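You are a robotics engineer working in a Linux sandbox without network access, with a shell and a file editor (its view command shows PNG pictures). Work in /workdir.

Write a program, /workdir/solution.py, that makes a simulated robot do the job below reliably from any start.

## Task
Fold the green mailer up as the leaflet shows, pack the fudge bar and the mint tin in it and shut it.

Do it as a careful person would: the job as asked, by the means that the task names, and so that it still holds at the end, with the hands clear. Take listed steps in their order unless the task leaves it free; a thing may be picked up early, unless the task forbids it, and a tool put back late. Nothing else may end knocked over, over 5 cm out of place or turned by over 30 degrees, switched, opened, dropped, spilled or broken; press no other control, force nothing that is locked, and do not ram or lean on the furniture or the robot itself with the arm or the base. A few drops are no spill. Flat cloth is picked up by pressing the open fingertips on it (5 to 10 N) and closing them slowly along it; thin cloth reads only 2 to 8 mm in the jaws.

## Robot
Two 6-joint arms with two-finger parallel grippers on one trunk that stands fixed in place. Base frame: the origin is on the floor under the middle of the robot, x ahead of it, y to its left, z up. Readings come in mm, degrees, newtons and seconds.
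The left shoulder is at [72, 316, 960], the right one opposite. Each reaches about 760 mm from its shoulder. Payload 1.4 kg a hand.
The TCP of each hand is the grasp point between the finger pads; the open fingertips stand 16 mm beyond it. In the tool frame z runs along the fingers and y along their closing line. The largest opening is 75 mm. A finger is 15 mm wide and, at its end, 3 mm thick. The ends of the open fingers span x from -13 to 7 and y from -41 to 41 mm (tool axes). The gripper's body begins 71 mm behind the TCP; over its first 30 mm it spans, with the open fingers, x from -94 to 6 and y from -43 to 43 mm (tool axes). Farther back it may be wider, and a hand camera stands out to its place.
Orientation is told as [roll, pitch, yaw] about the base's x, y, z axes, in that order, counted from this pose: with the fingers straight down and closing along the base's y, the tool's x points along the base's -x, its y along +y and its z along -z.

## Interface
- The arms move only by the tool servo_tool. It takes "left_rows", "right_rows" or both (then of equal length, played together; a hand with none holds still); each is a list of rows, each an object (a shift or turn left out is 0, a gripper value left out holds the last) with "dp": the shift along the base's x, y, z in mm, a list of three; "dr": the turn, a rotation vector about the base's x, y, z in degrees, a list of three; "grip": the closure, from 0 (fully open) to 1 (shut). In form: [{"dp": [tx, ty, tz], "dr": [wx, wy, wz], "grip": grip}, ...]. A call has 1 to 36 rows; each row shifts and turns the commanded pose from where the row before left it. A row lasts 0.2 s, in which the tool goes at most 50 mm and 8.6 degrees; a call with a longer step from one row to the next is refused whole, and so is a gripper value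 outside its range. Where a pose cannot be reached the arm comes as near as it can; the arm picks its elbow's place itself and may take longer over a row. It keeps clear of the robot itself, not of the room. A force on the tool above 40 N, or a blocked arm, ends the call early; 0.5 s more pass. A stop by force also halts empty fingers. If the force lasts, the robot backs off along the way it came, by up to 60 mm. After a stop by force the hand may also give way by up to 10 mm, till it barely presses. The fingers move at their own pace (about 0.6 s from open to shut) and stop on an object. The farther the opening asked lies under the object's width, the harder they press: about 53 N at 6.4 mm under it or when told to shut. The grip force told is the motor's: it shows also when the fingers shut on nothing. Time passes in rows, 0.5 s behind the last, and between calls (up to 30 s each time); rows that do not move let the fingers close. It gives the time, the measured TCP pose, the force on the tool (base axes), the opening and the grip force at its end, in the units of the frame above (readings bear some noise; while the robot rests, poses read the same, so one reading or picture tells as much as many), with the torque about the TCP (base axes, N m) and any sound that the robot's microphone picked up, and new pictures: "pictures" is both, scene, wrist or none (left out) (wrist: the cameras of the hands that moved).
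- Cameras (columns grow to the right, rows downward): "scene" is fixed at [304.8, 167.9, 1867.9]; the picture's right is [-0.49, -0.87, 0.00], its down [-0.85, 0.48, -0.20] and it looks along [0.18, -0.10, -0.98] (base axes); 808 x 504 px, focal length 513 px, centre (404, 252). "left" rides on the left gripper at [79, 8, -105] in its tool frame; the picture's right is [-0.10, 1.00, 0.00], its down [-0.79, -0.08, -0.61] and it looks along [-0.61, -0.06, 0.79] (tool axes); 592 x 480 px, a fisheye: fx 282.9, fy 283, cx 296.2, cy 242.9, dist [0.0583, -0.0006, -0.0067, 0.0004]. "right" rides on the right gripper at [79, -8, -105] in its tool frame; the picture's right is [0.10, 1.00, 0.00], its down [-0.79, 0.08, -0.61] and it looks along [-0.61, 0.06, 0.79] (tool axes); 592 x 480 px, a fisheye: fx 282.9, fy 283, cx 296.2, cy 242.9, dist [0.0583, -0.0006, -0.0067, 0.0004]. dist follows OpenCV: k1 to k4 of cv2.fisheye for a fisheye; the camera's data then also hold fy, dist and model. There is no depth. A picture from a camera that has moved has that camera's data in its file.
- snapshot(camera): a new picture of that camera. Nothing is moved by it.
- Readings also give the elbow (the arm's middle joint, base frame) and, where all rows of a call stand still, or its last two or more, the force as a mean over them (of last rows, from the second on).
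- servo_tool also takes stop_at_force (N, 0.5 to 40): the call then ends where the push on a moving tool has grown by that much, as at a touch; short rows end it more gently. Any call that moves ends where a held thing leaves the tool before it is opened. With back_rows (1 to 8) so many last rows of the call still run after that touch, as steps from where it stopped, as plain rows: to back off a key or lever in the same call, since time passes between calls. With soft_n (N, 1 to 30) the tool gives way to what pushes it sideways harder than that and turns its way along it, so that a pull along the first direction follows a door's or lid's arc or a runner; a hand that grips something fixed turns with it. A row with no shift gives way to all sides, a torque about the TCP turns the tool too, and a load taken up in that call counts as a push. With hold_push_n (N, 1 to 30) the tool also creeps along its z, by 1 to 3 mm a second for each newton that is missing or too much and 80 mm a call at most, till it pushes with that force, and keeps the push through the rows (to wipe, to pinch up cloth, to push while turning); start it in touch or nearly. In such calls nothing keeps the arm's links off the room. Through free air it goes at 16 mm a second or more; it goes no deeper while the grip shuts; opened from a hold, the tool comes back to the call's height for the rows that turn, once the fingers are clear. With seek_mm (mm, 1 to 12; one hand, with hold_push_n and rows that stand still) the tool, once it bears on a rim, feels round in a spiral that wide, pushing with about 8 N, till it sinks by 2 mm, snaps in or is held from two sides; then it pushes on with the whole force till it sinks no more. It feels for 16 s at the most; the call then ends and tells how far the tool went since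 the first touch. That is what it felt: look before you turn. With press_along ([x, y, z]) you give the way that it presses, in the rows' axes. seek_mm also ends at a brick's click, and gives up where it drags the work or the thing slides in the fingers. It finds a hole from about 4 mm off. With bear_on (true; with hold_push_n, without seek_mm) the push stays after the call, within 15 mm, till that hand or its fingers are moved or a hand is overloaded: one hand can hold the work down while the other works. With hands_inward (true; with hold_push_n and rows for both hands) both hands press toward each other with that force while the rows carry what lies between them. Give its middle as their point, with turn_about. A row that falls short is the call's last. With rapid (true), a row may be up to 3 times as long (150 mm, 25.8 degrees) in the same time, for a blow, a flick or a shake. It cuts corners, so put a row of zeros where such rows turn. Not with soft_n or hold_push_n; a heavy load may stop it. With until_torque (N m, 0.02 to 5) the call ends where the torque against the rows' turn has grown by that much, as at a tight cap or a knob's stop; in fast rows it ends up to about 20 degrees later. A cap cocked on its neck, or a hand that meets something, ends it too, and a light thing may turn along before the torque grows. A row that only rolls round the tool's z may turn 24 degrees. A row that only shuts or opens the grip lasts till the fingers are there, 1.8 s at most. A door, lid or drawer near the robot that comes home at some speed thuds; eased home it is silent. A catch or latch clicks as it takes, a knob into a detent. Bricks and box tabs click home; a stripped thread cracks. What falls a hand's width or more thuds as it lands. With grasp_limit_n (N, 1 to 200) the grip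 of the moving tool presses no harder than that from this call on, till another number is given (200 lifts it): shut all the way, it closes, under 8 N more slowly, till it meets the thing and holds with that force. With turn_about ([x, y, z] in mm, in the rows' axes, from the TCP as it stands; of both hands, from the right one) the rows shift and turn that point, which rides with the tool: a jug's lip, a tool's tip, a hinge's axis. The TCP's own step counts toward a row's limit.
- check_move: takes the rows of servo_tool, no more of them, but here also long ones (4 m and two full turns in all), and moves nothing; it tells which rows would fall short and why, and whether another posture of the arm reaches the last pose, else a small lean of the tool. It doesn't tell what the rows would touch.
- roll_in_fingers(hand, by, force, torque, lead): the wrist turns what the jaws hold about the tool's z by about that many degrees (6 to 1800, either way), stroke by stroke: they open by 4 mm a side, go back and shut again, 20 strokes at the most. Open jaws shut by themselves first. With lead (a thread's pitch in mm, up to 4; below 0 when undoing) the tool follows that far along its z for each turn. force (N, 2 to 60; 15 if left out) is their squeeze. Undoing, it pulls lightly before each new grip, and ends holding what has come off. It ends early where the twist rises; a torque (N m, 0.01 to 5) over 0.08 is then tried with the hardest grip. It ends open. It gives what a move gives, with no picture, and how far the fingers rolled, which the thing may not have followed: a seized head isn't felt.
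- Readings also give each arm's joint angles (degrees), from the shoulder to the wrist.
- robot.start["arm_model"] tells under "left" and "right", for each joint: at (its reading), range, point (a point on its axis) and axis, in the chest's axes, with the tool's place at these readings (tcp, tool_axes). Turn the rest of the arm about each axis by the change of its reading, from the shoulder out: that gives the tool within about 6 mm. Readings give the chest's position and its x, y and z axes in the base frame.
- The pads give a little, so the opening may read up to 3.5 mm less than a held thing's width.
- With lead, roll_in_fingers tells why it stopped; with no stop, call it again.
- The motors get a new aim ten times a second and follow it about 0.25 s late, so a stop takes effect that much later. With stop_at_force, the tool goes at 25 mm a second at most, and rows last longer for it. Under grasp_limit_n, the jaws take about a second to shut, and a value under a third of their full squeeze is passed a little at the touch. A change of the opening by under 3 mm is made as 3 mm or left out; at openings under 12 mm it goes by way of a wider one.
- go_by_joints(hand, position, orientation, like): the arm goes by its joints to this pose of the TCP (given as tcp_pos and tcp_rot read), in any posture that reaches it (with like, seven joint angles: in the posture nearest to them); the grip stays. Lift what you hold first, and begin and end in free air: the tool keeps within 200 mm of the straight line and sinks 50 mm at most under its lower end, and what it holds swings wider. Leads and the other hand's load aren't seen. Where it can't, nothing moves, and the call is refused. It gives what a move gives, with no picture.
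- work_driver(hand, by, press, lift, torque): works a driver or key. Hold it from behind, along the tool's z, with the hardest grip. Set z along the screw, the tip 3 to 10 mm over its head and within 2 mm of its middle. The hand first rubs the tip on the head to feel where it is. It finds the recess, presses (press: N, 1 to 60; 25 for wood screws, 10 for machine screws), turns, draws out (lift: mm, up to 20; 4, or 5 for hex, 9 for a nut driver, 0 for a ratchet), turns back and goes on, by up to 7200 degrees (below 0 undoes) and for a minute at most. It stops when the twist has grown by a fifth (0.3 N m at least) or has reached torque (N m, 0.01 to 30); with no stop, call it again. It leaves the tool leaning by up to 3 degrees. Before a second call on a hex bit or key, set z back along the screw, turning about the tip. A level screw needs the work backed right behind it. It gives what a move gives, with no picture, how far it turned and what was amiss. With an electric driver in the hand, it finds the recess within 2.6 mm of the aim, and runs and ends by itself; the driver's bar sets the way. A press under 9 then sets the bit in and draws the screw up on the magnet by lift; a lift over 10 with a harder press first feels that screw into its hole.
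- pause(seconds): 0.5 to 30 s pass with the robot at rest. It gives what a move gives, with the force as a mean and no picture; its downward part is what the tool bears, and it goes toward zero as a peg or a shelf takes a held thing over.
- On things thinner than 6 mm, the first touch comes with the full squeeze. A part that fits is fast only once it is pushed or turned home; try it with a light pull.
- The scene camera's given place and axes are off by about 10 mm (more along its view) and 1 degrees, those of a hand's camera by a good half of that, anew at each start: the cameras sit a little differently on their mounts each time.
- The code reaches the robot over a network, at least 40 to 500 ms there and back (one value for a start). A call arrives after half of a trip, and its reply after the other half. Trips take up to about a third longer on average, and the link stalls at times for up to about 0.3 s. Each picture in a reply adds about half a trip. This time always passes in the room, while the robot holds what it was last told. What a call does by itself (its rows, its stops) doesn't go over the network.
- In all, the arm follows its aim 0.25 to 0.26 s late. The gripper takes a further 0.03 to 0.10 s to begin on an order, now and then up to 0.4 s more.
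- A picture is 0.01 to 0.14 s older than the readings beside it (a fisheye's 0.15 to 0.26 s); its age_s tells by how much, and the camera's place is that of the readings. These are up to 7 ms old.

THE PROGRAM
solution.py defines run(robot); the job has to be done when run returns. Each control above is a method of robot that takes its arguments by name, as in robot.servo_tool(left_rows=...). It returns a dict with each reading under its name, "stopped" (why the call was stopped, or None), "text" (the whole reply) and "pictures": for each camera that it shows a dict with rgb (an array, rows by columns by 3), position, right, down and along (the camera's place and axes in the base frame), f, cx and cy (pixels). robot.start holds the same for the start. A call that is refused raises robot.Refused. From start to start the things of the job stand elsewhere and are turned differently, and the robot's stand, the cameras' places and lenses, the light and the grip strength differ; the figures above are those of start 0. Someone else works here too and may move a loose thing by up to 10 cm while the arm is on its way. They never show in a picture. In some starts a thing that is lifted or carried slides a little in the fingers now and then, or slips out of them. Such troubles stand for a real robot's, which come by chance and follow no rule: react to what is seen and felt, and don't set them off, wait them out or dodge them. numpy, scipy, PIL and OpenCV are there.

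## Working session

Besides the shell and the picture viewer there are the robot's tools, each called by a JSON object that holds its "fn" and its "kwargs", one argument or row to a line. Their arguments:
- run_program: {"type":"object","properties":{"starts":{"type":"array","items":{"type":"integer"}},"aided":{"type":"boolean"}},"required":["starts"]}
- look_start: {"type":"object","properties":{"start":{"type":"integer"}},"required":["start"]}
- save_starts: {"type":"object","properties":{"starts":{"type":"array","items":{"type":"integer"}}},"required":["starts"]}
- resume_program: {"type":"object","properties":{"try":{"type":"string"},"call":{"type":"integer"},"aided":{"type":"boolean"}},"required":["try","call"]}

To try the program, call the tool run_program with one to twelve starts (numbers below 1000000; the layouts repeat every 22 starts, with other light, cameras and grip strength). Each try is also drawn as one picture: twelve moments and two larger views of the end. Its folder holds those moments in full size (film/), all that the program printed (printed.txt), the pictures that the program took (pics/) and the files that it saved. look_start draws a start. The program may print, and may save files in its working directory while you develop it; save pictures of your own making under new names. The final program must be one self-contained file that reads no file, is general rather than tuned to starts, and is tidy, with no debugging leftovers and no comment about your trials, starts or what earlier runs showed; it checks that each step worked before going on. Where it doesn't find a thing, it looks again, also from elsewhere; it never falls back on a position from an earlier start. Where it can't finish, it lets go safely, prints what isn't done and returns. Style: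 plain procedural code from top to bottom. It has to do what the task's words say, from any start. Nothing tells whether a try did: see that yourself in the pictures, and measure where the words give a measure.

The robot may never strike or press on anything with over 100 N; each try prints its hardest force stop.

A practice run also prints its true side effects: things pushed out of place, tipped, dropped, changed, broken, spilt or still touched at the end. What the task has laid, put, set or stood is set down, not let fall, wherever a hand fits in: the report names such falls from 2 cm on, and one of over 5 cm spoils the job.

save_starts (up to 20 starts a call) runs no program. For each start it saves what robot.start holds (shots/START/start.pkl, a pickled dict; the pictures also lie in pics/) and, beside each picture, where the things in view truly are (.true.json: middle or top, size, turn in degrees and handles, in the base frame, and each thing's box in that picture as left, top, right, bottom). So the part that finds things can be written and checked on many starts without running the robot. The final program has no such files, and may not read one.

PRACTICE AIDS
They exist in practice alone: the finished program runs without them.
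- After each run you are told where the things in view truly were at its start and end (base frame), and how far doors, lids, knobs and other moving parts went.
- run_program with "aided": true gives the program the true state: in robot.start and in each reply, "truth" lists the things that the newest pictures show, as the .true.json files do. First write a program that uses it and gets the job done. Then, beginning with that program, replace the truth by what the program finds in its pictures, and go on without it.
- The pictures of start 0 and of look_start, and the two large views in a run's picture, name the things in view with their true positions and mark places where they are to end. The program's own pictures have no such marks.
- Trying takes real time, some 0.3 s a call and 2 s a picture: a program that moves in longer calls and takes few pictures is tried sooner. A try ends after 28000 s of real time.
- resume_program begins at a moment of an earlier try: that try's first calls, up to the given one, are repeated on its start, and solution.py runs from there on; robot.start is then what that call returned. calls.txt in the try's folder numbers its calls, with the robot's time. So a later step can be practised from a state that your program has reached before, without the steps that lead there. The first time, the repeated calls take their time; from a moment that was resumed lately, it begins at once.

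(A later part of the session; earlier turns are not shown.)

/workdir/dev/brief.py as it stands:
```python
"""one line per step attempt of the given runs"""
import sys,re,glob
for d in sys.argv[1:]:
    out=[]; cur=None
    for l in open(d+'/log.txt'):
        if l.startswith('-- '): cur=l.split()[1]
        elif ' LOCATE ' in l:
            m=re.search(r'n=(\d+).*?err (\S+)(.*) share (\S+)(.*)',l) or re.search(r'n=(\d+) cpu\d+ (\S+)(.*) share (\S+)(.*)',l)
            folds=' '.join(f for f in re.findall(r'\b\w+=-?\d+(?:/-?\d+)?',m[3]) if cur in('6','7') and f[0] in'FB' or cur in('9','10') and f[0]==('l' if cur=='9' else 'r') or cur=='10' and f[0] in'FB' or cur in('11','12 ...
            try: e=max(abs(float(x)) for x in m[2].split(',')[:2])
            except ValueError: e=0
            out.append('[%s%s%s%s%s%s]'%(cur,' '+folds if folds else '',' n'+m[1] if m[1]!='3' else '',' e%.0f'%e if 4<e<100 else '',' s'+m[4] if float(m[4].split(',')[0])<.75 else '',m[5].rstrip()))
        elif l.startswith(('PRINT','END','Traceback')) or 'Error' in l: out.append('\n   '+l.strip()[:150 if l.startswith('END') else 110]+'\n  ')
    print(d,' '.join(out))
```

```bash
cd /workdir && ls dev/parts && wc -l dev/parts/*.py && cat dev/driver.py
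```

```text
10_head.py
20_mailer.py
30_arms.py
40_motion.py
50_vision.py
55_calib.py
57_table.py
58_locate.py
60_tools.py
65_slide.py
70_walls.py
72_ears.py
75_items.py
78_lid.py
90_run.py
   87 dev/parts/10_head.py
   73 dev/parts/20_mailer.py
  131 dev/parts/30_arms.py
  203 dev/parts/40_motion.py
  195 dev/parts/50_vision.py
  127 dev/parts/55_calib.py
   27 dev/parts/57_table.py
   95 dev/parts/58_locate.py
   92 dev/parts/60_tools.py
   90 dev/parts/65_slide.py
  100 dev/parts/70_walls.py
  157 dev/parts/72_ears.py
   97 dev/parts/75_items.py
  117 dev/parts/78_lid.py
   67 dev/parts/90_run.py
 1658 total
"""dev harness: builds the program from parts, logs every call with the truth, saves state for resume"""
import sys,os,glob,types,pickle,time,traceback; import numpy as np, cv2
np.set_printoptions(precision=1,suppress=True,linewidth=200)
def source(): return ''.join(open(f).read() for f in sorted(glob.glob('/workdir/dev/parts/*.py')))
def build():
    M=types.ModuleType('main'); src=source(); exec(compile(src,'main','exec'),M.__dict__); M._src=src; return M
def short(n): return {'floor':'floor','front':'F','back':'B','lid':'L','tuck':'T'}.get(n) or ''.join(w[0] for w in n.split())
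NAME={'front wall':'front','back wall':'back','lid':'lid','tuck':'tuck','tuck flap':'tuck','lid tuck':'tuck'}
for h in('left','right'): NAME.update({f'{h} front ear':f'{h} front ear',f'{h} back ear':f'{h} back ear',f'{h} lid wing':f'{h} wing',f'{h} outer wall':f'{h} outer',f'{h} wall top':f'{h} top',f'{h} inner wall':f'{h} inner'})
fm=lambda v,f='%.0f':','.join(f%x for x in v)
D=types.SimpleNamespace(n=0,folds={},place=None,gauge=None,items={},fresh=set(),tilt=0,z=0,shown={})
def P(*a): print(*a,file=open('log.txt','a'))
def note(r):
    D.fresh=set()
    for t in r.get('truth') or []:
        n=t['name']
        if n=='green mailer': D.place=np.array([*t['centre'][:2],t['yaw']],float); D.tilt=t['tilt']; D.z=t['centre'][2]-741; D.fresh.add('floor')
        elif 'now' in t and n.startswith('green mailer'):
            k=NAME.get(n[13:],n[13:]); D.folds[k]=t['now']; D.fresh.add(k)
        elif n in('fudge bar','mint tin'): D.items[n]=np.array([*t['centre'][:2],t['yaw'],t['centre'][2]-749,t['tilt']],float)
class Wrap:
    def __init__(s,robot): s.r=robot; s.start=robot.start; s.Refused=robot.Refused
    def __getattr__(s,k):
        f=getattr(s.r,k)
        def call(**kw):
            r=f(**kw); D.n+=1; note(r); D.last=r; return r
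        return call
def to_cal(p):
    a,b=D.gauge; d=b[2]-a[2]; c,s=np.cos(np.radians(d)),np.sin(np.radians(d)); return np.r_[b[:2]+np.array([[c,-s],[s,c]])@(p[:2]-a[:2]),p[2]+d]
def attach(M,robot,resume=None):
    note(robot.start); W=Wrap(robot); open('program.py','w').write(M._src)
    if resume:
        rig,box,d=pickle.load(open(resume,'rb')); M.rig.__dict__.update(rig); M.box.__dict__.update(box); D.__dict__.update(d); note(robot.start); M.rig.robot=W; M.rig.reply=robot.start
    play=M.play
    def logged(tracks,**k):
        fr=sys._getframe(1)
        while fr.f_code.co_name in('move','travel','set_opening','rest','work','hold_down','let_up','move_both','swing','bear_down'): fr=fr.f_back
        try: r=play(tracks,**k)
        finally:
            Y=M.yawed(M.box.place[2]); R=M.rig.reply
            ch=[f'{short(n)}={a:.0f}' for n,a in D.folds.items() if abs(a-D.shown.get(n,0))>1.5]; D.shown.update({n:a for n,a in D.folds.items() if abs(a-D.shown.get(n,0))>1.5})
            pl=fm(D.place)+('/z%.0f,t%.0f'%(D.z,D.tilt) if D.tilt or D.z else '') if D.place is not None else ''
            if pl!=D.shown.get('pl'): ch.insert(0,'box'+pl); D.shown['pl']=pl
            for n,p in D.items.items():
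                if fm(p)!=D.shown.get(n): ch.append(n[:4]+fm(p)); D.shown[n]=fm(p)
            P('%d %s:%d'%(D.n,fr.f_code.co_name,fr.f_lineno),*['%s @%s e%s F%s w%.0f'%(h[0],fm((M.pose_now(h)[0]-M.on_box(0,0,0))@Y),fm((M.pose_now(h)[0]-M.aimed_pose(h)[0])@Y),fm(np.array(R[h+'_wrist_force'])@Y),M.width_now(h)) for h in tracks],*ch,(R['stopped'] or '')[:80],*[l[:110] for l in R['text'].split('\n') if l.strip() and not l.startswith(('t:','left_','right_','chest','left joints','right joints','truth','stopped'))][:3])
        return r
    M.play=logged; return W
def save(M,tag):
    rig={k:v for k,v in M.rig.__dict__.items() if k not in('robot','reply')}; d={k:v for k,v in D.__dict__.items() if k!='last'}
    pickle.dump((rig,dict(M.box.__dict__),d),open(f'{tag}.pkl','wb')); P(f'== {tag} call {D.n} t={M.rig.reply["t"]:.0f}')
def use_truth(M):
    def locate(*a,**k):
        M.box.place=to_cal(D.place); M.box.folds.update({n:a for n,a in D.folds.items() if n in M.PANELS})
        M.rig.items={n:to_cal(p) for n,p in D.items.items()}
    M.locate=locate; locate()
def snap(M,tag,*cams):
    for c in cams:
        r=M.rig.robot.snapshot(camera=c); cv2.imwrite(f'{tag}_{c}.png',r['pictures'][c]['rgb'][...,::-1])
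def begin(robot,G,resume=None,truth=True):
    M=build(); W=attach(M,robot,resume and f'/workdir/runs/{resume}.pkl')
    if not resume:
        M.get_ready(W); views=M.calibrate(); M.map_table(views); pickle.dump(views,open('views.pkl','wb'))
        if D.place is not None: D.gauge=(D.place.copy(),M.box.place.copy())
        P('gauge',D.gauge,len(views),M.rig.table)
        for h,a in M.rig.arms.items(): P(h,a.offsets,a.shift,a.tip_shift,a.camera[0]-a.mount[0])
    if truth: use_truth(M)
    if not resume: save(M,'cal')
    G.update({k:v for k,v in M.__dict__.items() if k[0]!='_' and k!='run'}); return M
def offline(state,G):
    M=build(); rig,box,d=pickle.load(open(f'/workdir/runs/{state}.pkl','rb')); M.rig.__dict__.update(rig); M.box.__dict__.update(box); D.__dict__.update(d)
    G.update({k:v for k,v in M.__dict__.items() if k[0]!='_' and k!='run'}); return M

# ---- full-flow harness
def truth_now(M):
    if D.gauge is None or D.place is None: return None
    return dict(place=to_cal(D.place),folds=dict(D.folds),items={n:to_cal(p) for n,p in D.items.items()},raw={n:p.copy() for n,p in D.items.items()})
def main(robot,resume=None,first=None,last=None,cheat=False,hook=None):
    M=build(); W=attach(M,robot,resume and f'/workdir/runs/{resume}.pkl'); os.makedirs('looks',exist_ok=True)
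    def say(*a,**k): P('PRINT',*a); print(*a,**k)
    M.print=say
    take,shots,shares=M.take_views,[],[]
    def take_views(*names):
        out=[]
        for name in names:
            pic=M.rig.robot.snapshot(camera=name)['pictures'][name]; v=M.make_view(name,pic); out.append(v)
            shots.append(dict(name=name,pic={k:x for k,x in pic.items() if k!='rgb'},png=cv2.imencode('.png',pic['rgb'])[1],reply={k:x for k,x in M.rig.reply.items() if k not in('pictures','text','truth')}))
        return out
    M.take_views=take_views
    def state(): return pickle.dumps(({k:v for k,v in M.rig.__dict__.items() if k not in('robot','reply')},dict(M.box.__dict__)))
    def watched(fname,report):
        f=getattr(M,fname)
        def g(*a,**k):
            shots.clear(); shares.clear(); before=state(); t=time.process_time(); err=None
            try: return f(*a,**k)
            except M.Failed as e: err=e; raise
            finally:
                if shots:
                    T=truth_now(M); pickle.dump(dict(fn=fname,args=a,kw=k,before=before,shots=list(shots),truth=T),open('looks/%04d.pkl'%D.n,'wb'))
                    P('%d %s n=%d cpu%.0f'%(D.n,fname.upper(),len(shots),time.process_time()-t),report(T,*a,**k),err or '')
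                    if cheat and T and fname!='calibrate':
                        M.box.place=T['place']; M.box.folds.update({n:x for n,x in T['folds'].items() if n in M.PANELS}); M.rig.items.update(T['items'])
        setattr(M,fname,g)
    def rep_box(T,a=(),items=()):
        s=fm(M.box.place)+(' err '+fm(np.r_[(M.box.place-T['place'])[:2],M.wrap(M.box.place[2]-T['place'][2])],'%.1f') if T else '')
        return s+' '+' '.join('%s=%.0f'%(short(n),M.box.folds[n])+('/%.0f'%T['folds'].get(n,-99) if T else '') for n in a)+' '+rep_items(T,items)+' share '+fm(shares,'%.2f')
    def rep_items(T,a):
        return ' '.join(n[:4]+' '+fm(p)+(' err '+fm(np.r_[(p-T['items'][n])[:2],M.wrap(2*(p[2]-T['items'][n][2]))/2],'%.1f') if T and n in T['items'] else '') for n,p in M.rig.items.items() if n in a)
    watched('locate',rep_box)
    cal=M.calibrate
    def calibrate():
        views=cal()
        if D.place is not None: D.gauge=(D.place.copy(),M.box.place.copy())
        P('gauge',D.gauge,len(views))
        for h,a in M.rig.arms.items(): P(h,a.offsets,a.shift,a.tip_shift,a.camera[0]-a.mount[0])
        return views
    M.calibrate=calibrate; watched('calibrate',lambda T:'')
    item=M.fit_item
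    def fit_item(name,views):
        r=item(name,views)
        if len(views)==1:
            T=truth_now(M); pickle.dump(dict(fn='fit_item',args=(name,),before=state(),shots=shots[-1:],truth=T),open('looks/%04d.pkl'%D.n,'wb'))
            P(D.n,'PREGRASP',name,None if r is None else fm(r),'was',fm(M.rig.items[name]),'true',T and name in T['items'] and fm(T['items'][name]))
        return r
    M.fit_item=fit_item
    fit=M.fit_mailer
    def fit_mailer(*a):
        r=fit(*a); shares.append(r[2]); return r
    M.fit_mailer=fit_mailer
    job,carry=M.job,M.carry_out; count=[first or 0]
    M.job=lambda:job()[first or 0:last]
    def carry_out(step):
        if count[0]==0 and not resume: P(M.rig.table); save(M,'s00')
        P('--',count[0],step.what); n=D.n; carry(step); count[0]+=1
        if D.n!=n: save(M,'s%02d'%count[0])
    M.carry_out=carry_out
    if resume:
        M.get_ready=lambda r:None; M.survey=lambda:None
        M.box.__dict__.setdefault('latched',set())
        for a in M.rig.arms.values(): a.__dict__.setdefault('astray',False)
    if hook: hook(M)
    try: M.run(W)
    except Exception: P(traceback.format_exc()); raise
    finally: P('END call %d t=%.0f'%(D.n,M.rig.reply['t']),' '.join('%s=%.0f'%(short(n),a) for n,a in D.folds.items()))
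    return M
```

```bash
cd /workdir && python3 dev/brief.py runs/058* | head -250
```

```text
runs/058_start1 [None] [0] [1] [2] [5 F=37/22] [6 F=22/22 B=78/78] [7 F=80/81 B=78/78] [8] [9 lbe=97/94 lfe=92/94] [10 F=84/81 B=69/68 rbe=92/88 rfe=92/94] [11 ro=92/90 ri=90/109] [11 ro=9/12 ri=13/60] [11 ro=9/12 ri=7/57] 
   PRINT Stopped: rolling the right wall in didn't work. Not done: rolling the right wall in, rolling the left wa
   
   END call 333 t=590 F=81 rfe=92 rw=1 rbe=88 ro=12 lfe=94 L=0 B=88 rt=40 lo=0 T=1 ri=57 lw=0 lt=-0 lbe=94 li=-0
  
runs/058_start14 [None] [0] [1] [2] [2] [2] [5 F=37/23] [6 F=22/23 B=77/78] [7 F=82/82 B=77/78] [8] [9 lbe=18/18 lfe=92/96] [9 lbe=99/94 lfe=92/96] [10 F=85/82 B=75/74 rbe=95/90 rfe=92/97] [11 ro=94/90 ri=90/91] [11 ro=93/90 ri=90/91] [11 ro=94/90 ri=90/91] 
   PRINT Stopped: rolling the right wall in didn't work. Not done: rolling the right wall in, rolling the left wa
   
   END call 355 t=777 lt=0 li=0 lo=0 lbe=94 lfe=95 lw=5 rfe=90 B=88 F=89 ro=90 rt=88 ri=91 rbe=90 rw=1 L=-0 T=0
  
runs/058_start16 [None] [0] [2 e6] [5 F=26/21 e11] [6 F=17/21 B=70/71] [7 F=62/80 B=70/71] [7 F=65/82 B=70/71] [7 F=66/83 B=70/71] 
   PRINT Stopped: folding the front wall up didn't work. Not done: folding the front wall up, turning the mailer,
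   
   END call 174 t=328 lfe=-1 lt=-0 li=-0 lw=0 lo=0 lbe=-1 F=83 L=0 B=71 T=1 rfe=-1 ro=0 rw=0 rbe=-1 rt=-0 ri=-0
  
runs/058_start7 [None] [0] [1] [2] [2] [5 F=36/23] [6 F=22/23 B=76/77] [7 F=81/80 B=76/77] [8] [9 lbe=91/88 lfe=93/94] [10 F=86/81 B=64/65 rbe=95/90 rfe=92/96] [11 ro=88/90 ri=90/92] [12 lo=47/51 li=14/61 e7] [12 lo=12/16 li=14/56] [12 lo=9/13 li=7/53] 
   PRINT Stopped: rolling the left wall in didn't work. Not done: rolling the left wall in, packing the fudge bar
   
   END call 386 t=774 F=90 li=53 lt=44 lfe=92 lo=13 rfe=90 lbe=88 ro=90 rt=88 B=91 lw=0 ri=92 rbe=90 L=0 T=1 rw=1
  
runs/058_start9 [None] [1] [2] [2] [2] [2] [5 F=36/23] [6 F=21/22 B=77/78] [7 F=84/80 B=77/78] [8] [9 lbe=92/88 lfe=92/97] [10 F=81/81 B=66/66 rbe=96/93 rfe=92/91] [11 ro=91/90 ri=97/92] [12 lo=88/90 li=90/91] [13] [14] [15 rw=104/101] [16 lw=102/100] [17 L=-0/-1 T=63/62 e4] [18 L=87/91 T=86/88] 
   PRINT The mailer is folded, packed and shut.
   
   END call 414 t=811 lfe=90 lt=88 lo=90 li=91 F=89 lbe=90 B=91 rfe=90 lw=100 ri=92 rt=88 ro=90 L=91 rbe=90 rw=101 T=88
  
```

```bash
cd /workdir && cat dev/parts/10_head.py dev/parts/20_mailer.py dev/parts/40_motion.py dev/parts/60_tools.py
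```

```text
"""Fold the green mailer, pack the fudge bar and the mint tin in it, and shut it.

Lengths are in mm, angles in degrees.  The work frame is the robot's base frame with z = 0 on the table.
The mailer's frame lies in the middle of its floor: u to the right, v toward the lid, z up.
A hand's pose is (position of the point between its fingertips, tool axes).
"""
from contextlib import suppress
from types import SimpleNamespace

import cv2
import numpy as np
from scipy.ndimage import map_coordinates
from scipy.optimize import least_squares
from scipy.sparse.csgraph import dijkstra

TABLE_HEIGHT = 740.0
HANDS = ("left", "right")
SIDE = {"left": -1, "right": 1}
OTHER = {"left": "right", "right": "left"}
JOINTS = [0, 1, 3, 4, 5, 6]
TIP = 16.0
OPEN = 75.0
STIFFNESS = np.array([80.0, 80.0, 80.0, 40.0, 15.0, 15.0])

rig = SimpleNamespace()
box = SimpleNamespace()


class Failed(Exception):
    """A step did not work."""


# ---------------------------------------------------------------- geometry

def vec(*values):
    return np.array(values, float)


def sin(angle):
    return np.sin(np.radians(angle))


def cos(angle):
    return np.cos(np.radians(angle))


def unit(v):
    return np.asarray(v, float) / np.linalg.norm(v)


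def wrap(angle):
    return (angle + 180) % 360 - 180


def rotation(rotvec):
    return cv2.Rodrigues(np.radians(np.asarray(rotvec, float)))[0]


def rotvec(matrix):
    return np.degrees(cv2.Rodrigues(matrix)[0].ravel())


def yawed(angle):
    return rotation([0, 0, angle])


def squared_up(matrix):
    u, _, v = np.linalg.svd(matrix)
    return u @ v


def tool_axes(heading, lean=0.0, back=0.0):
    """Fingers down, with the hand's bulge toward `heading`.  The wrist then leans away from the bulge by `back`,
    and to the right of it by `lean`."""
    return yawed(heading) @ rotation([lean, 0, 0]) @ rotation([0, -back, 0]) @ np.diag([-1.0, 1.0, -1.0])


def along_outline(corners, step):
    """Points along a closed polygon, and the direction of its edge at each."""
    points, directions = [], []
    for a, b in zip(corners, np.roll(corners, -1, axis=0)):
        count = int(np.ceil(np.linalg.norm(b - a) / step))
        points += [a + (b - a) * (i + 0.5) / count for i in range(count)]
        directions += [unit(b - a)] * count
    return np.array(points), np.array(directions)


# ---------------------------------------------------------------- the mailer's pattern

CARD = 3.0
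FLOOR_U, FLOOR_V = 93.2, 56.5
EAR_U, WING_U = 90.0, 81.5
LID_V, TUCK_V = 119.5, 229.4
FRONT_EDGE, TUCK_EDGE, SIDE_EDGE = 119.7, 287.3, 225.0
WALL = 63.0


def make_panels():
    """name: parent, a point of its crease, the crease's axis, and its outline in the flat blank."""
    def panel(parent, pivot, axis, outline):
        outline = np.c_[np.array(outline, float), np.full(len(outline), CARD / 2)]
        rim, direction = along_outline(outline, 7.0)
        grid = np.mgrid[-228:229:12, -114:290:12].reshape(2, -1).T.astype(float)
        flat = outline[:, :2].astype(np.float32)
        face = [(*p, CARD / 2) for p in grid if cv2.pointPolygonTest(flat, tuple(p), True) > 2]
        return SimpleNamespace(parent=parent, pivot=vec(*pivot, CARD / 2), axis=vec(*axis, 0), outline=outline,
                               rim=rim, direction=direction, face=np.array(face).reshape(-1, 3))

    def both_halves(half):
        return half + [(-u, v) for u, v in reversed(half)]

    panels = {
        "floor": panel(None, (0, 0), (1, 0), both_halves([(94.5, -57.8), (94.5, 57.8)])),
        "front": panel("floor", (0, -FLOOR_V), (-1, 0), both_halves([(91.3, -FRONT_EDGE), (91.3, -FLOOR_V)])),
        "back": panel("floor", (0, FLOOR_V), (1, 0), both_halves([(91.3, FLOOR_V), (91.3, 120.7)])),
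        "lid": panel("back", (0, LID_V), (1, 0), both_halves([(83.5, LID_V), (83.5, 230.8)])),
        "tuck": panel("lid", (0, TUCK_V), (1, 0), both_halves(
            [(78.5, TUCK_V), (78.5, 266), (76.9, 274), (72.3, 281), (65.5, 285.6), (57.5, TUCK_EDGE)])),
    }
    ear = [(EAR_U, 60.5), (139, 60.5), (143.6, 65), (143.6, 103.5), (120, 116.4), (EAR_U, 116.4)]
    wing = [(WING_U, 123), (93, 125), (100, 128.5), (108, 134.5), (117.5, 144.5), (137, 169.6), (137, 204.6),
            (WING_U, 222.4)]
    for side in HANDS:
        s = SIDE[side]
        for name, parent, crease, outline in (
                ("front ear", "front", EAR_U, [(u, -v) for u, v in ear]),
                ("back ear", "back", EAR_U, ear),
                ("wing", "lid", WING_U, wing),
                ("outer", "floor", FLOOR_U, [(FLOOR_U, -57.8), (157.8, -57.8), (157.8, 57.8), (FLOOR_U, 57.8)]),
                ("top", side + " outer", 156.3, [(156.3, -55), (164.5, -55), (164.5, 55), (156.3, 55)]),
                ("inner", side + " top", 163.2, [(163.2, -52.6), (SIDE_EDGE, -52.6), (SIDE_EDGE, 52.6), (163.2, 52.6)])):
            panels[f"{side} {name}"] = panel(parent, (s * crease, 0), (0, -s), [(s * u, v) for u, v in outline])
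    return panels


PANELS = make_panels()


def panel_frames(place, folds):
    """For each panel, the (R, t) that takes its points in the flat blank to the work frame."""
    frames = {}
    for name, panel in PANELS.items():
        if panel.parent is None:
            frames[name] = yawed(place[2]), vec(place[0], place[1], 0)
        else:
            axes, origin = frames[panel.parent]
            turn = rotation(panel.axis * folds[name])
            frames[name] = axes @ turn, origin + axes @ (panel.pivot - turn @ panel.pivot)
    return frames


def mailer_points(place, folds, part="face"):
    frames = panel_frames(place, folds)
    return np.vstack([getattr(PANELS[name], part) @ axes.T + origin for name, (axes, origin) in frames.items()])


def on_box(u, v, z):
    return vec(box.place[0], box.place[1], 0) + yawed(box.place[2]) @ vec(u, v, z)


# ---------------------------------------------------------------- moving

def joints_now(hand):
    return np.array(rig.reply[hand + "_joint angles"])[JOINTS]


def pose_now(hand):
    return true_pose(rig.arms[hand], joints_now(hand))


def aimed_pose(hand):
    return true_pose(rig.arms[hand], rig.arms[hand].posture)


def width_now(hand):
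    return rig.reply[hand + "_width"]


def stop(position, axes, opening=None, force=(0, 0, 0)):
    """A waypoint: the hand's pose, its opening, and the force that it puts on what it touches there."""
    return position, axes, opening, np.array(force, float)


def play(tracks, **options):
    """Send each hand's track, a list of (posture, opening, force), one row for each entry."""
    count = max(len(track) for track in tracks.values())
    heard = ""
    for first in range(0, count, 36):
        rows, before = {}, {hand: dict(vars(rig.arms[hand])) for hand in tracks}
        for hand, track in tracks.items():
            arm = rig.arms[hand]
            rows[hand + "_rows"] = []
            for i in range(first, min(count, first + 36)):
                arm.posture, opening, arm.force = track[min(i, len(track) - 1)]
                aim = leaning_in(arm, arm.posture, arm.force)
                (p0, r0), (p1, r1) = model_pose(arm, arm.aim), model_pose(arm, aim)
                row = {"dp": (p1 - p0 - TIP * (r1[:, 2] - r0[:, 2])).tolist(), "dr": rotvec(r1 @ r0.T).tolist()}
                if opening != arm.opening:
                    row["grip"] = float(1 - opening / OPEN)
                rows[hand + "_rows"].append(row)
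                arm.aim, arm.opening = aim, opening
        try:
            rig.reply = rig.robot.servo_tool(**rows, **options)
        except rig.robot.Refused as refusal:
            for hand in tracks:
                vars(rig.arms[hand]).update(before[hand])
            raise Failed(f"a move was refused: {refusal}") from None
        heard += rig.reply["text"]
        if rig.reply["stopped"] or "out of reach" in rig.reply["text"]:
            for hand in tracks:
                arm = rig.arms[hand]
                arm.aim = arm.posture = joints_now(hand)
                arm.force, arm.astray = np.zeros(3), True
            raise Failed("a move was cut short: %s" % (rig.reply["stopped"] or "out of reach"))
    return heard


def straight_track(hand, stops, speed=80, turn=32, start=None):
    """The track through the stops in straight lines; None if it is out of reach."""
    arm = rig.arms[hand]
    joints, opening, force = start or (arm.posture, arm.opening, arm.force)
    (position, axes), track = true_pose(arm, joints), []
    for target, target_axes, target_opening, target_force in stops:
        target_opening = opening if target_opening is None else target_opening
        shift, swing = target - position, rotvec(target_axes @ axes.T)
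        steps = int(np.ceil(max(np.linalg.norm(shift) / (0.2 * speed), np.linalg.norm(swing) / (0.2 * turn),
                                np.linalg.norm(target_force - force) / (0.05 * speed), 0.5)))
        for share in np.arange(1, steps + 1) / steps:
            joints = solve_joints(arm, (position + share * shift, rotation(share * swing) @ axes), joints)
            if joints is None:
                return None
            track.append((joints, round(opening + share * (target_opening - opening), 1),
                          force + share * (target_force - force)))
        position, axes, opening, force = target, target_axes, target_opening, target_force
    return track


def move(hand, stops, speed=80, turn=32, hold=0.0, **options):
    """Take one hand through the stops, and let it stay at the last for `hold` seconds."""
    track = straight_track(hand, stops, speed, turn)
    if track is None:
        raise Failed(f"the {hand} hand can't reach its path")
    return play({hand: track + track[-1:] * round(hold / 0.2)}, **options)


def set_opening(hand, opening, hold=0.6, **options):
    arm = rig.arms[hand]
    return play({hand: [(arm.posture, opening, arm.force)] * max(1, round(hold / 0.2))}, **options)


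def joint_track(hand, postures, opening):
    """The track that goes by the joints from each of the postures to the next."""
    arm, track = rig.arms[hand], []
    for a, b in zip(postures, postures[1:]):
        poses = [model_pose(arm, joints) for joints in np.linspace(a, b, 9)]
        rows = max(max(np.linalg.norm(p1 - p0) / 42, np.linalg.norm(rotvec(r1 @ r0.T)) / 8)
                   for (p0, r0), (p1, r1) in zip(poses, poses[1:]))
        track += [(joints, opening, np.zeros(3)) for joints in np.linspace(a, b, int(8 * rows) + 2)[1:]]
    return track


def obstacle_points():
    points = [mailer_points(box.place, box.folds), mailer_points(box.place, box.folds, "rim"), rig.fixtures]
    points += [item_points(name, place) for name, place in rig.items.items()]
    points = np.vstack(points)
    return points[points[:, 2] > 5]


def route(hand, goal, opening):
    """A track to the posture `goal` that keeps clear of everything, or None."""
    arm, obstacles = rig.arms[hand], obstacle_points()
    widths = {opening, arm.opening}

    def clearance(joints):
        return min(min(room_clearance(hand, joints, w, obstacles), self_clearance(hand, joints, w) + 8) for w in widths)

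    def is_clear(a, b):
        ends = [(nodes[i], room) for i, room in enumerate(room_at_ends) if i in (a, b)]
        return all(clearance(joints) >= min([14] + [room - 1 + 0.3 * np.abs(joints - end).max() for end, room in ends])
                   for joints in np.linspace(nodes[a], nodes[b], int(np.abs(nodes[a] - nodes[b]).max() / 2.5) + 4)[1:-1])

    nodes, aside = [arm.posture, goal], vec(0, -SIDE[hand], 0)
    room_at_ends = [clearance(joints) for joints in nodes]
    for end in nodes[:2]:
        position, axes = true_pose(arm, end)
        places = [position - d * axes[:, 2] for d in (40, 100)] + [position + vec(0, 0, d) for d in (50, 120)]
        places += [vec(*position[:2], z) + d * aside + vec(x, 0, 0)
                   for z in (position[2] + 40, 200, 275) for d in (0, 110, 220) for x in (0, -80)]
        nodes += [solve_joints(arm, (place, axes), end) for place in places]
        nodes += [posture(hand, (place, tool_axes(0, 0, back))) for place in places[4:] for back in (0, 30) if place[2] > 190]
    nodes = np.array(nodes[:2] + [joints for joints in nodes[2:] if joints is not None and clearance(joints) > 14])
    costs, checked = np.linalg.norm((nodes[:, None] - nodes) * vec(1, 1, 1, 0.7, 0.7, 0.4), axis=2) + 4, set()
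    for _ in range(400):
        before = dijkstra(costs, indices=0, return_predecessors=True)[1]
        if before[1] < 0:
            break
        way = [1]
        while way[0] != 0:
            way.insert(0, before[way[0]])
        for a, b in zip(way, way[1:]):
            if (a, b) not in checked and not is_clear(a, b):
                costs[a, b] = costs[b, a] = 0
                break
            checked.add((a, b))
        else:
            return joint_track(hand, list(nodes[way]), opening)
    return None


def travel(hand, place, hold=0.2, **options):
    """Go through free air to a stop."""
    goal = posture(hand, place)
    track = None if goal is None else route(hand, goal, rig.arms[hand].opening if place[2] is None else place[2])
    if track is None:
        raise Failed(f"the {hand} hand finds no way to its place")
    play({hand: track + track[-1:] * round(hold / 0.2)}, **options)


def rest_pose(hand):
    return stop(vec(290, -330 * SIDE[hand], 190), tool_axes(0), 0)


def is_resting(hand):
    return np.linalg.norm(aimed_pose(hand)[0] - rest_pose(hand)[0]) < 1


def rest(hand):
    if not is_resting(hand):
        travel(hand, rest_pose(hand))


def back_off(hand):
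    """Let go of what the hand holds or presses on, setting an item down first, and draw the fingers back."""
    arm = rig.arms[hand]
    position, axes = pose_now(hand)
    if arm.opening == 0 and width_now(hand) > 40 and axes[2, 2] < -0.6:
        with suppress(Failed):
            move(hand, [stop(vec(*position[:2], 9), axes)], 25, stop_at_force=10)
    position, axes = pose_now(hand)
    opening = min(OPEN, width_now(hand) + 14) if arm.opening == 0 and width_now(hand) > 1.5 else arm.opening
    move(hand, [stop(position, axes, opening)], hold=0.6)
    for way in (-70 * axes[:, 2], vec(0, 0, 70), -35 * axes[:, 2]):
        if straight_track(hand, [stop(position + way, axes)]):
            move(hand, [stop(position + way, axes)], hold=0.2)
            break
    if arm.astray:
        arm.aim = arm.posture = joints_now(hand)
        rig.reply = rig.robot.go_by_joints(hand=hand, position=list(rig.reply[hand + "_tcp_pos"]),
                                           orientation=list(rig.reply[hand + "_tcp_rot"]))
        arm.astray = False


def withdraw():
    """Take both hands off their work and back to their rests."""
    for hand in sorted(HANDS, key=lambda hand: width_now(hand) > 1.5 and rig.arms[hand].opening == 0):
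        with suppress(Failed, rig.robot.Refused):
            if not is_resting(hand):
                back_off(hand)
    for hand in 2 * HANDS:
        with suppress(Failed):
            rest(hand)


# ---------------------------------------------------------------- holding the mailer down, and lifting a flap

def planned(hand, stops):
    """A few postures along the stops, and how much room they leave to the joints' limits and the robot itself."""
    first = posture(hand, stops[0])
    track = None if first is None else straight_track(hand, stops, 250, 100, (first, stops[0][2], stops[0][3]))
    if track is None:
        return None, -np.inf
    away = posture(OTHER[hand], rest_pose(OTHER[hand]))
    return track, min(min(2 * joint_margin(rig.arms[hand], joints), self_clearance(hand, joints, opening, away))
                      for joints, opening, _ in track)


def hold_stops(point, axes, force):
    point = point - vec(0, 0, min(axes[2] @ (x, y, 0) for x in (-5, 6) for y in (-3, 3)))
    return [stop(point + vec(0, 0, 25), axes, 0), stop(point, axes, 0), stop(point, axes, 0, (0, 0, -force))]


def hold_down(hand, stops):
    travel(hand, stops[0])
    move(hand, stops[1:], 50)


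def let_up(hand, height=30):
    position, axes = aimed_pose(hand)
    move(hand, [stop(position, axes), stop(position + vec(0, 0, height), axes)], 100)


def grip_card(hand, force):
    set_opening(hand, 0, 1.2, grasp_limit_n=force)
    if not 1.2 < width_now(hand) < 9:
        raise Failed(f"the {hand} hand hasn't got the card")


def flap_frame(crease, outward, flip, back=0.0):
    """Gives stops for the outer fingertip in the upright plane that runs from a point of a crease toward `outward`."""
    out = yawed(outward)[:, 0]

    def at(distance, height, tilt, opening, push=0.0, lift=0.0):
        axes = tool_axes(outward + 90 * flip, flip * tilt, back)
        point = vec(*crease[:2], height) + distance * out
        return stop(point + axes[:, 1] * flip * opening / 2, axes, opening, vec(0, 0, lift) - push * out)

    return at


def work(hand, stops, speed=80, turn=32, hold=0.0):
    """Take a hand through the stops; the other one, if it holds the mailer down, leans against its push."""
    track, other = straight_track(hand, stops, speed, turn), rig.arms[OTHER[hand]]
    if track is None:
        raise Failed(f"the {hand} hand can't reach its path")
    track += track[-1:] * round(hold / 0.2)
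    bracing = [(other.posture, other.opening, vec(*-0.5 * force[:2], other.force[2])) for _, _, force in track]
    return play({hand: track, OTHER[hand]: bracing} if other.force[2] < 0 else {hand: track})


def swing(hand, stops, speed=80):
    """Push a flap round through the stops, each aimed farther by what the soft arm fell short at those before."""
    extra = np.zeros(3)
    for position, axes, opening, force in stops:
        work(hand, [stop(position + extra, axes, opening, force)], speed)
        extra = np.clip(extra + 0.6 * (position - pose_now(hand)[0]), -14, 14)


def bear_down(hand, force, hold=0.0):
    """Press with this force where the fingertips now stand."""
    return move(hand, [stop(pose_now(hand)[0], aimed_pose(hand)[1], None, force)], 100, hold=hold)


def lift_stops(at, length, angle, push=10):
    """Set a fingertip against a flat flap's edge, carry the edge up by friction, and let it go."""
    stops = [at(length + 12, 25, 6, 40), at(length + 12, 0, 6, 40, 0, -3), at(length, 0, 6, 40, 4, -4),
             at(length, 0, 6, 40, push, -4)]
    for a in np.linspace(0, angle, 7)[1:]:
        stops.append(at(length * cos(a), length * sin(a) + 0.5, 6 - 0.85 * a, 40, push * cos(a) + 2 * sin(a), 2 * cos(a) - push * sin(a)))
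    return stops + [stop(*stops[-1][:3]), at(length + 15, length * sin(angle), 10, 40)]


def lift_edge(hand, stops):
    travel(hand, stops[0])
    move(hand, stops[1:2], 60, hold=0.2)
    work(hand, stops[2:4], 40, hold=0.2)
    work(hand, stops[4:-2], 90, hold=1)
    work(hand, stops[-2:], 120)


def pushing(at, angle, radius, force=0.0, tilt=50, down=0.0):
    """The stop at which shut fingers bear on the back of a flap that stands at `angle`."""
    return at(radius * cos(angle) + 4 * sin(angle), radius * sin(angle) - 3 * cos(angle) + 1.5, tilt, 0,
              force * sin(angle), force * cos(angle) - down)
```

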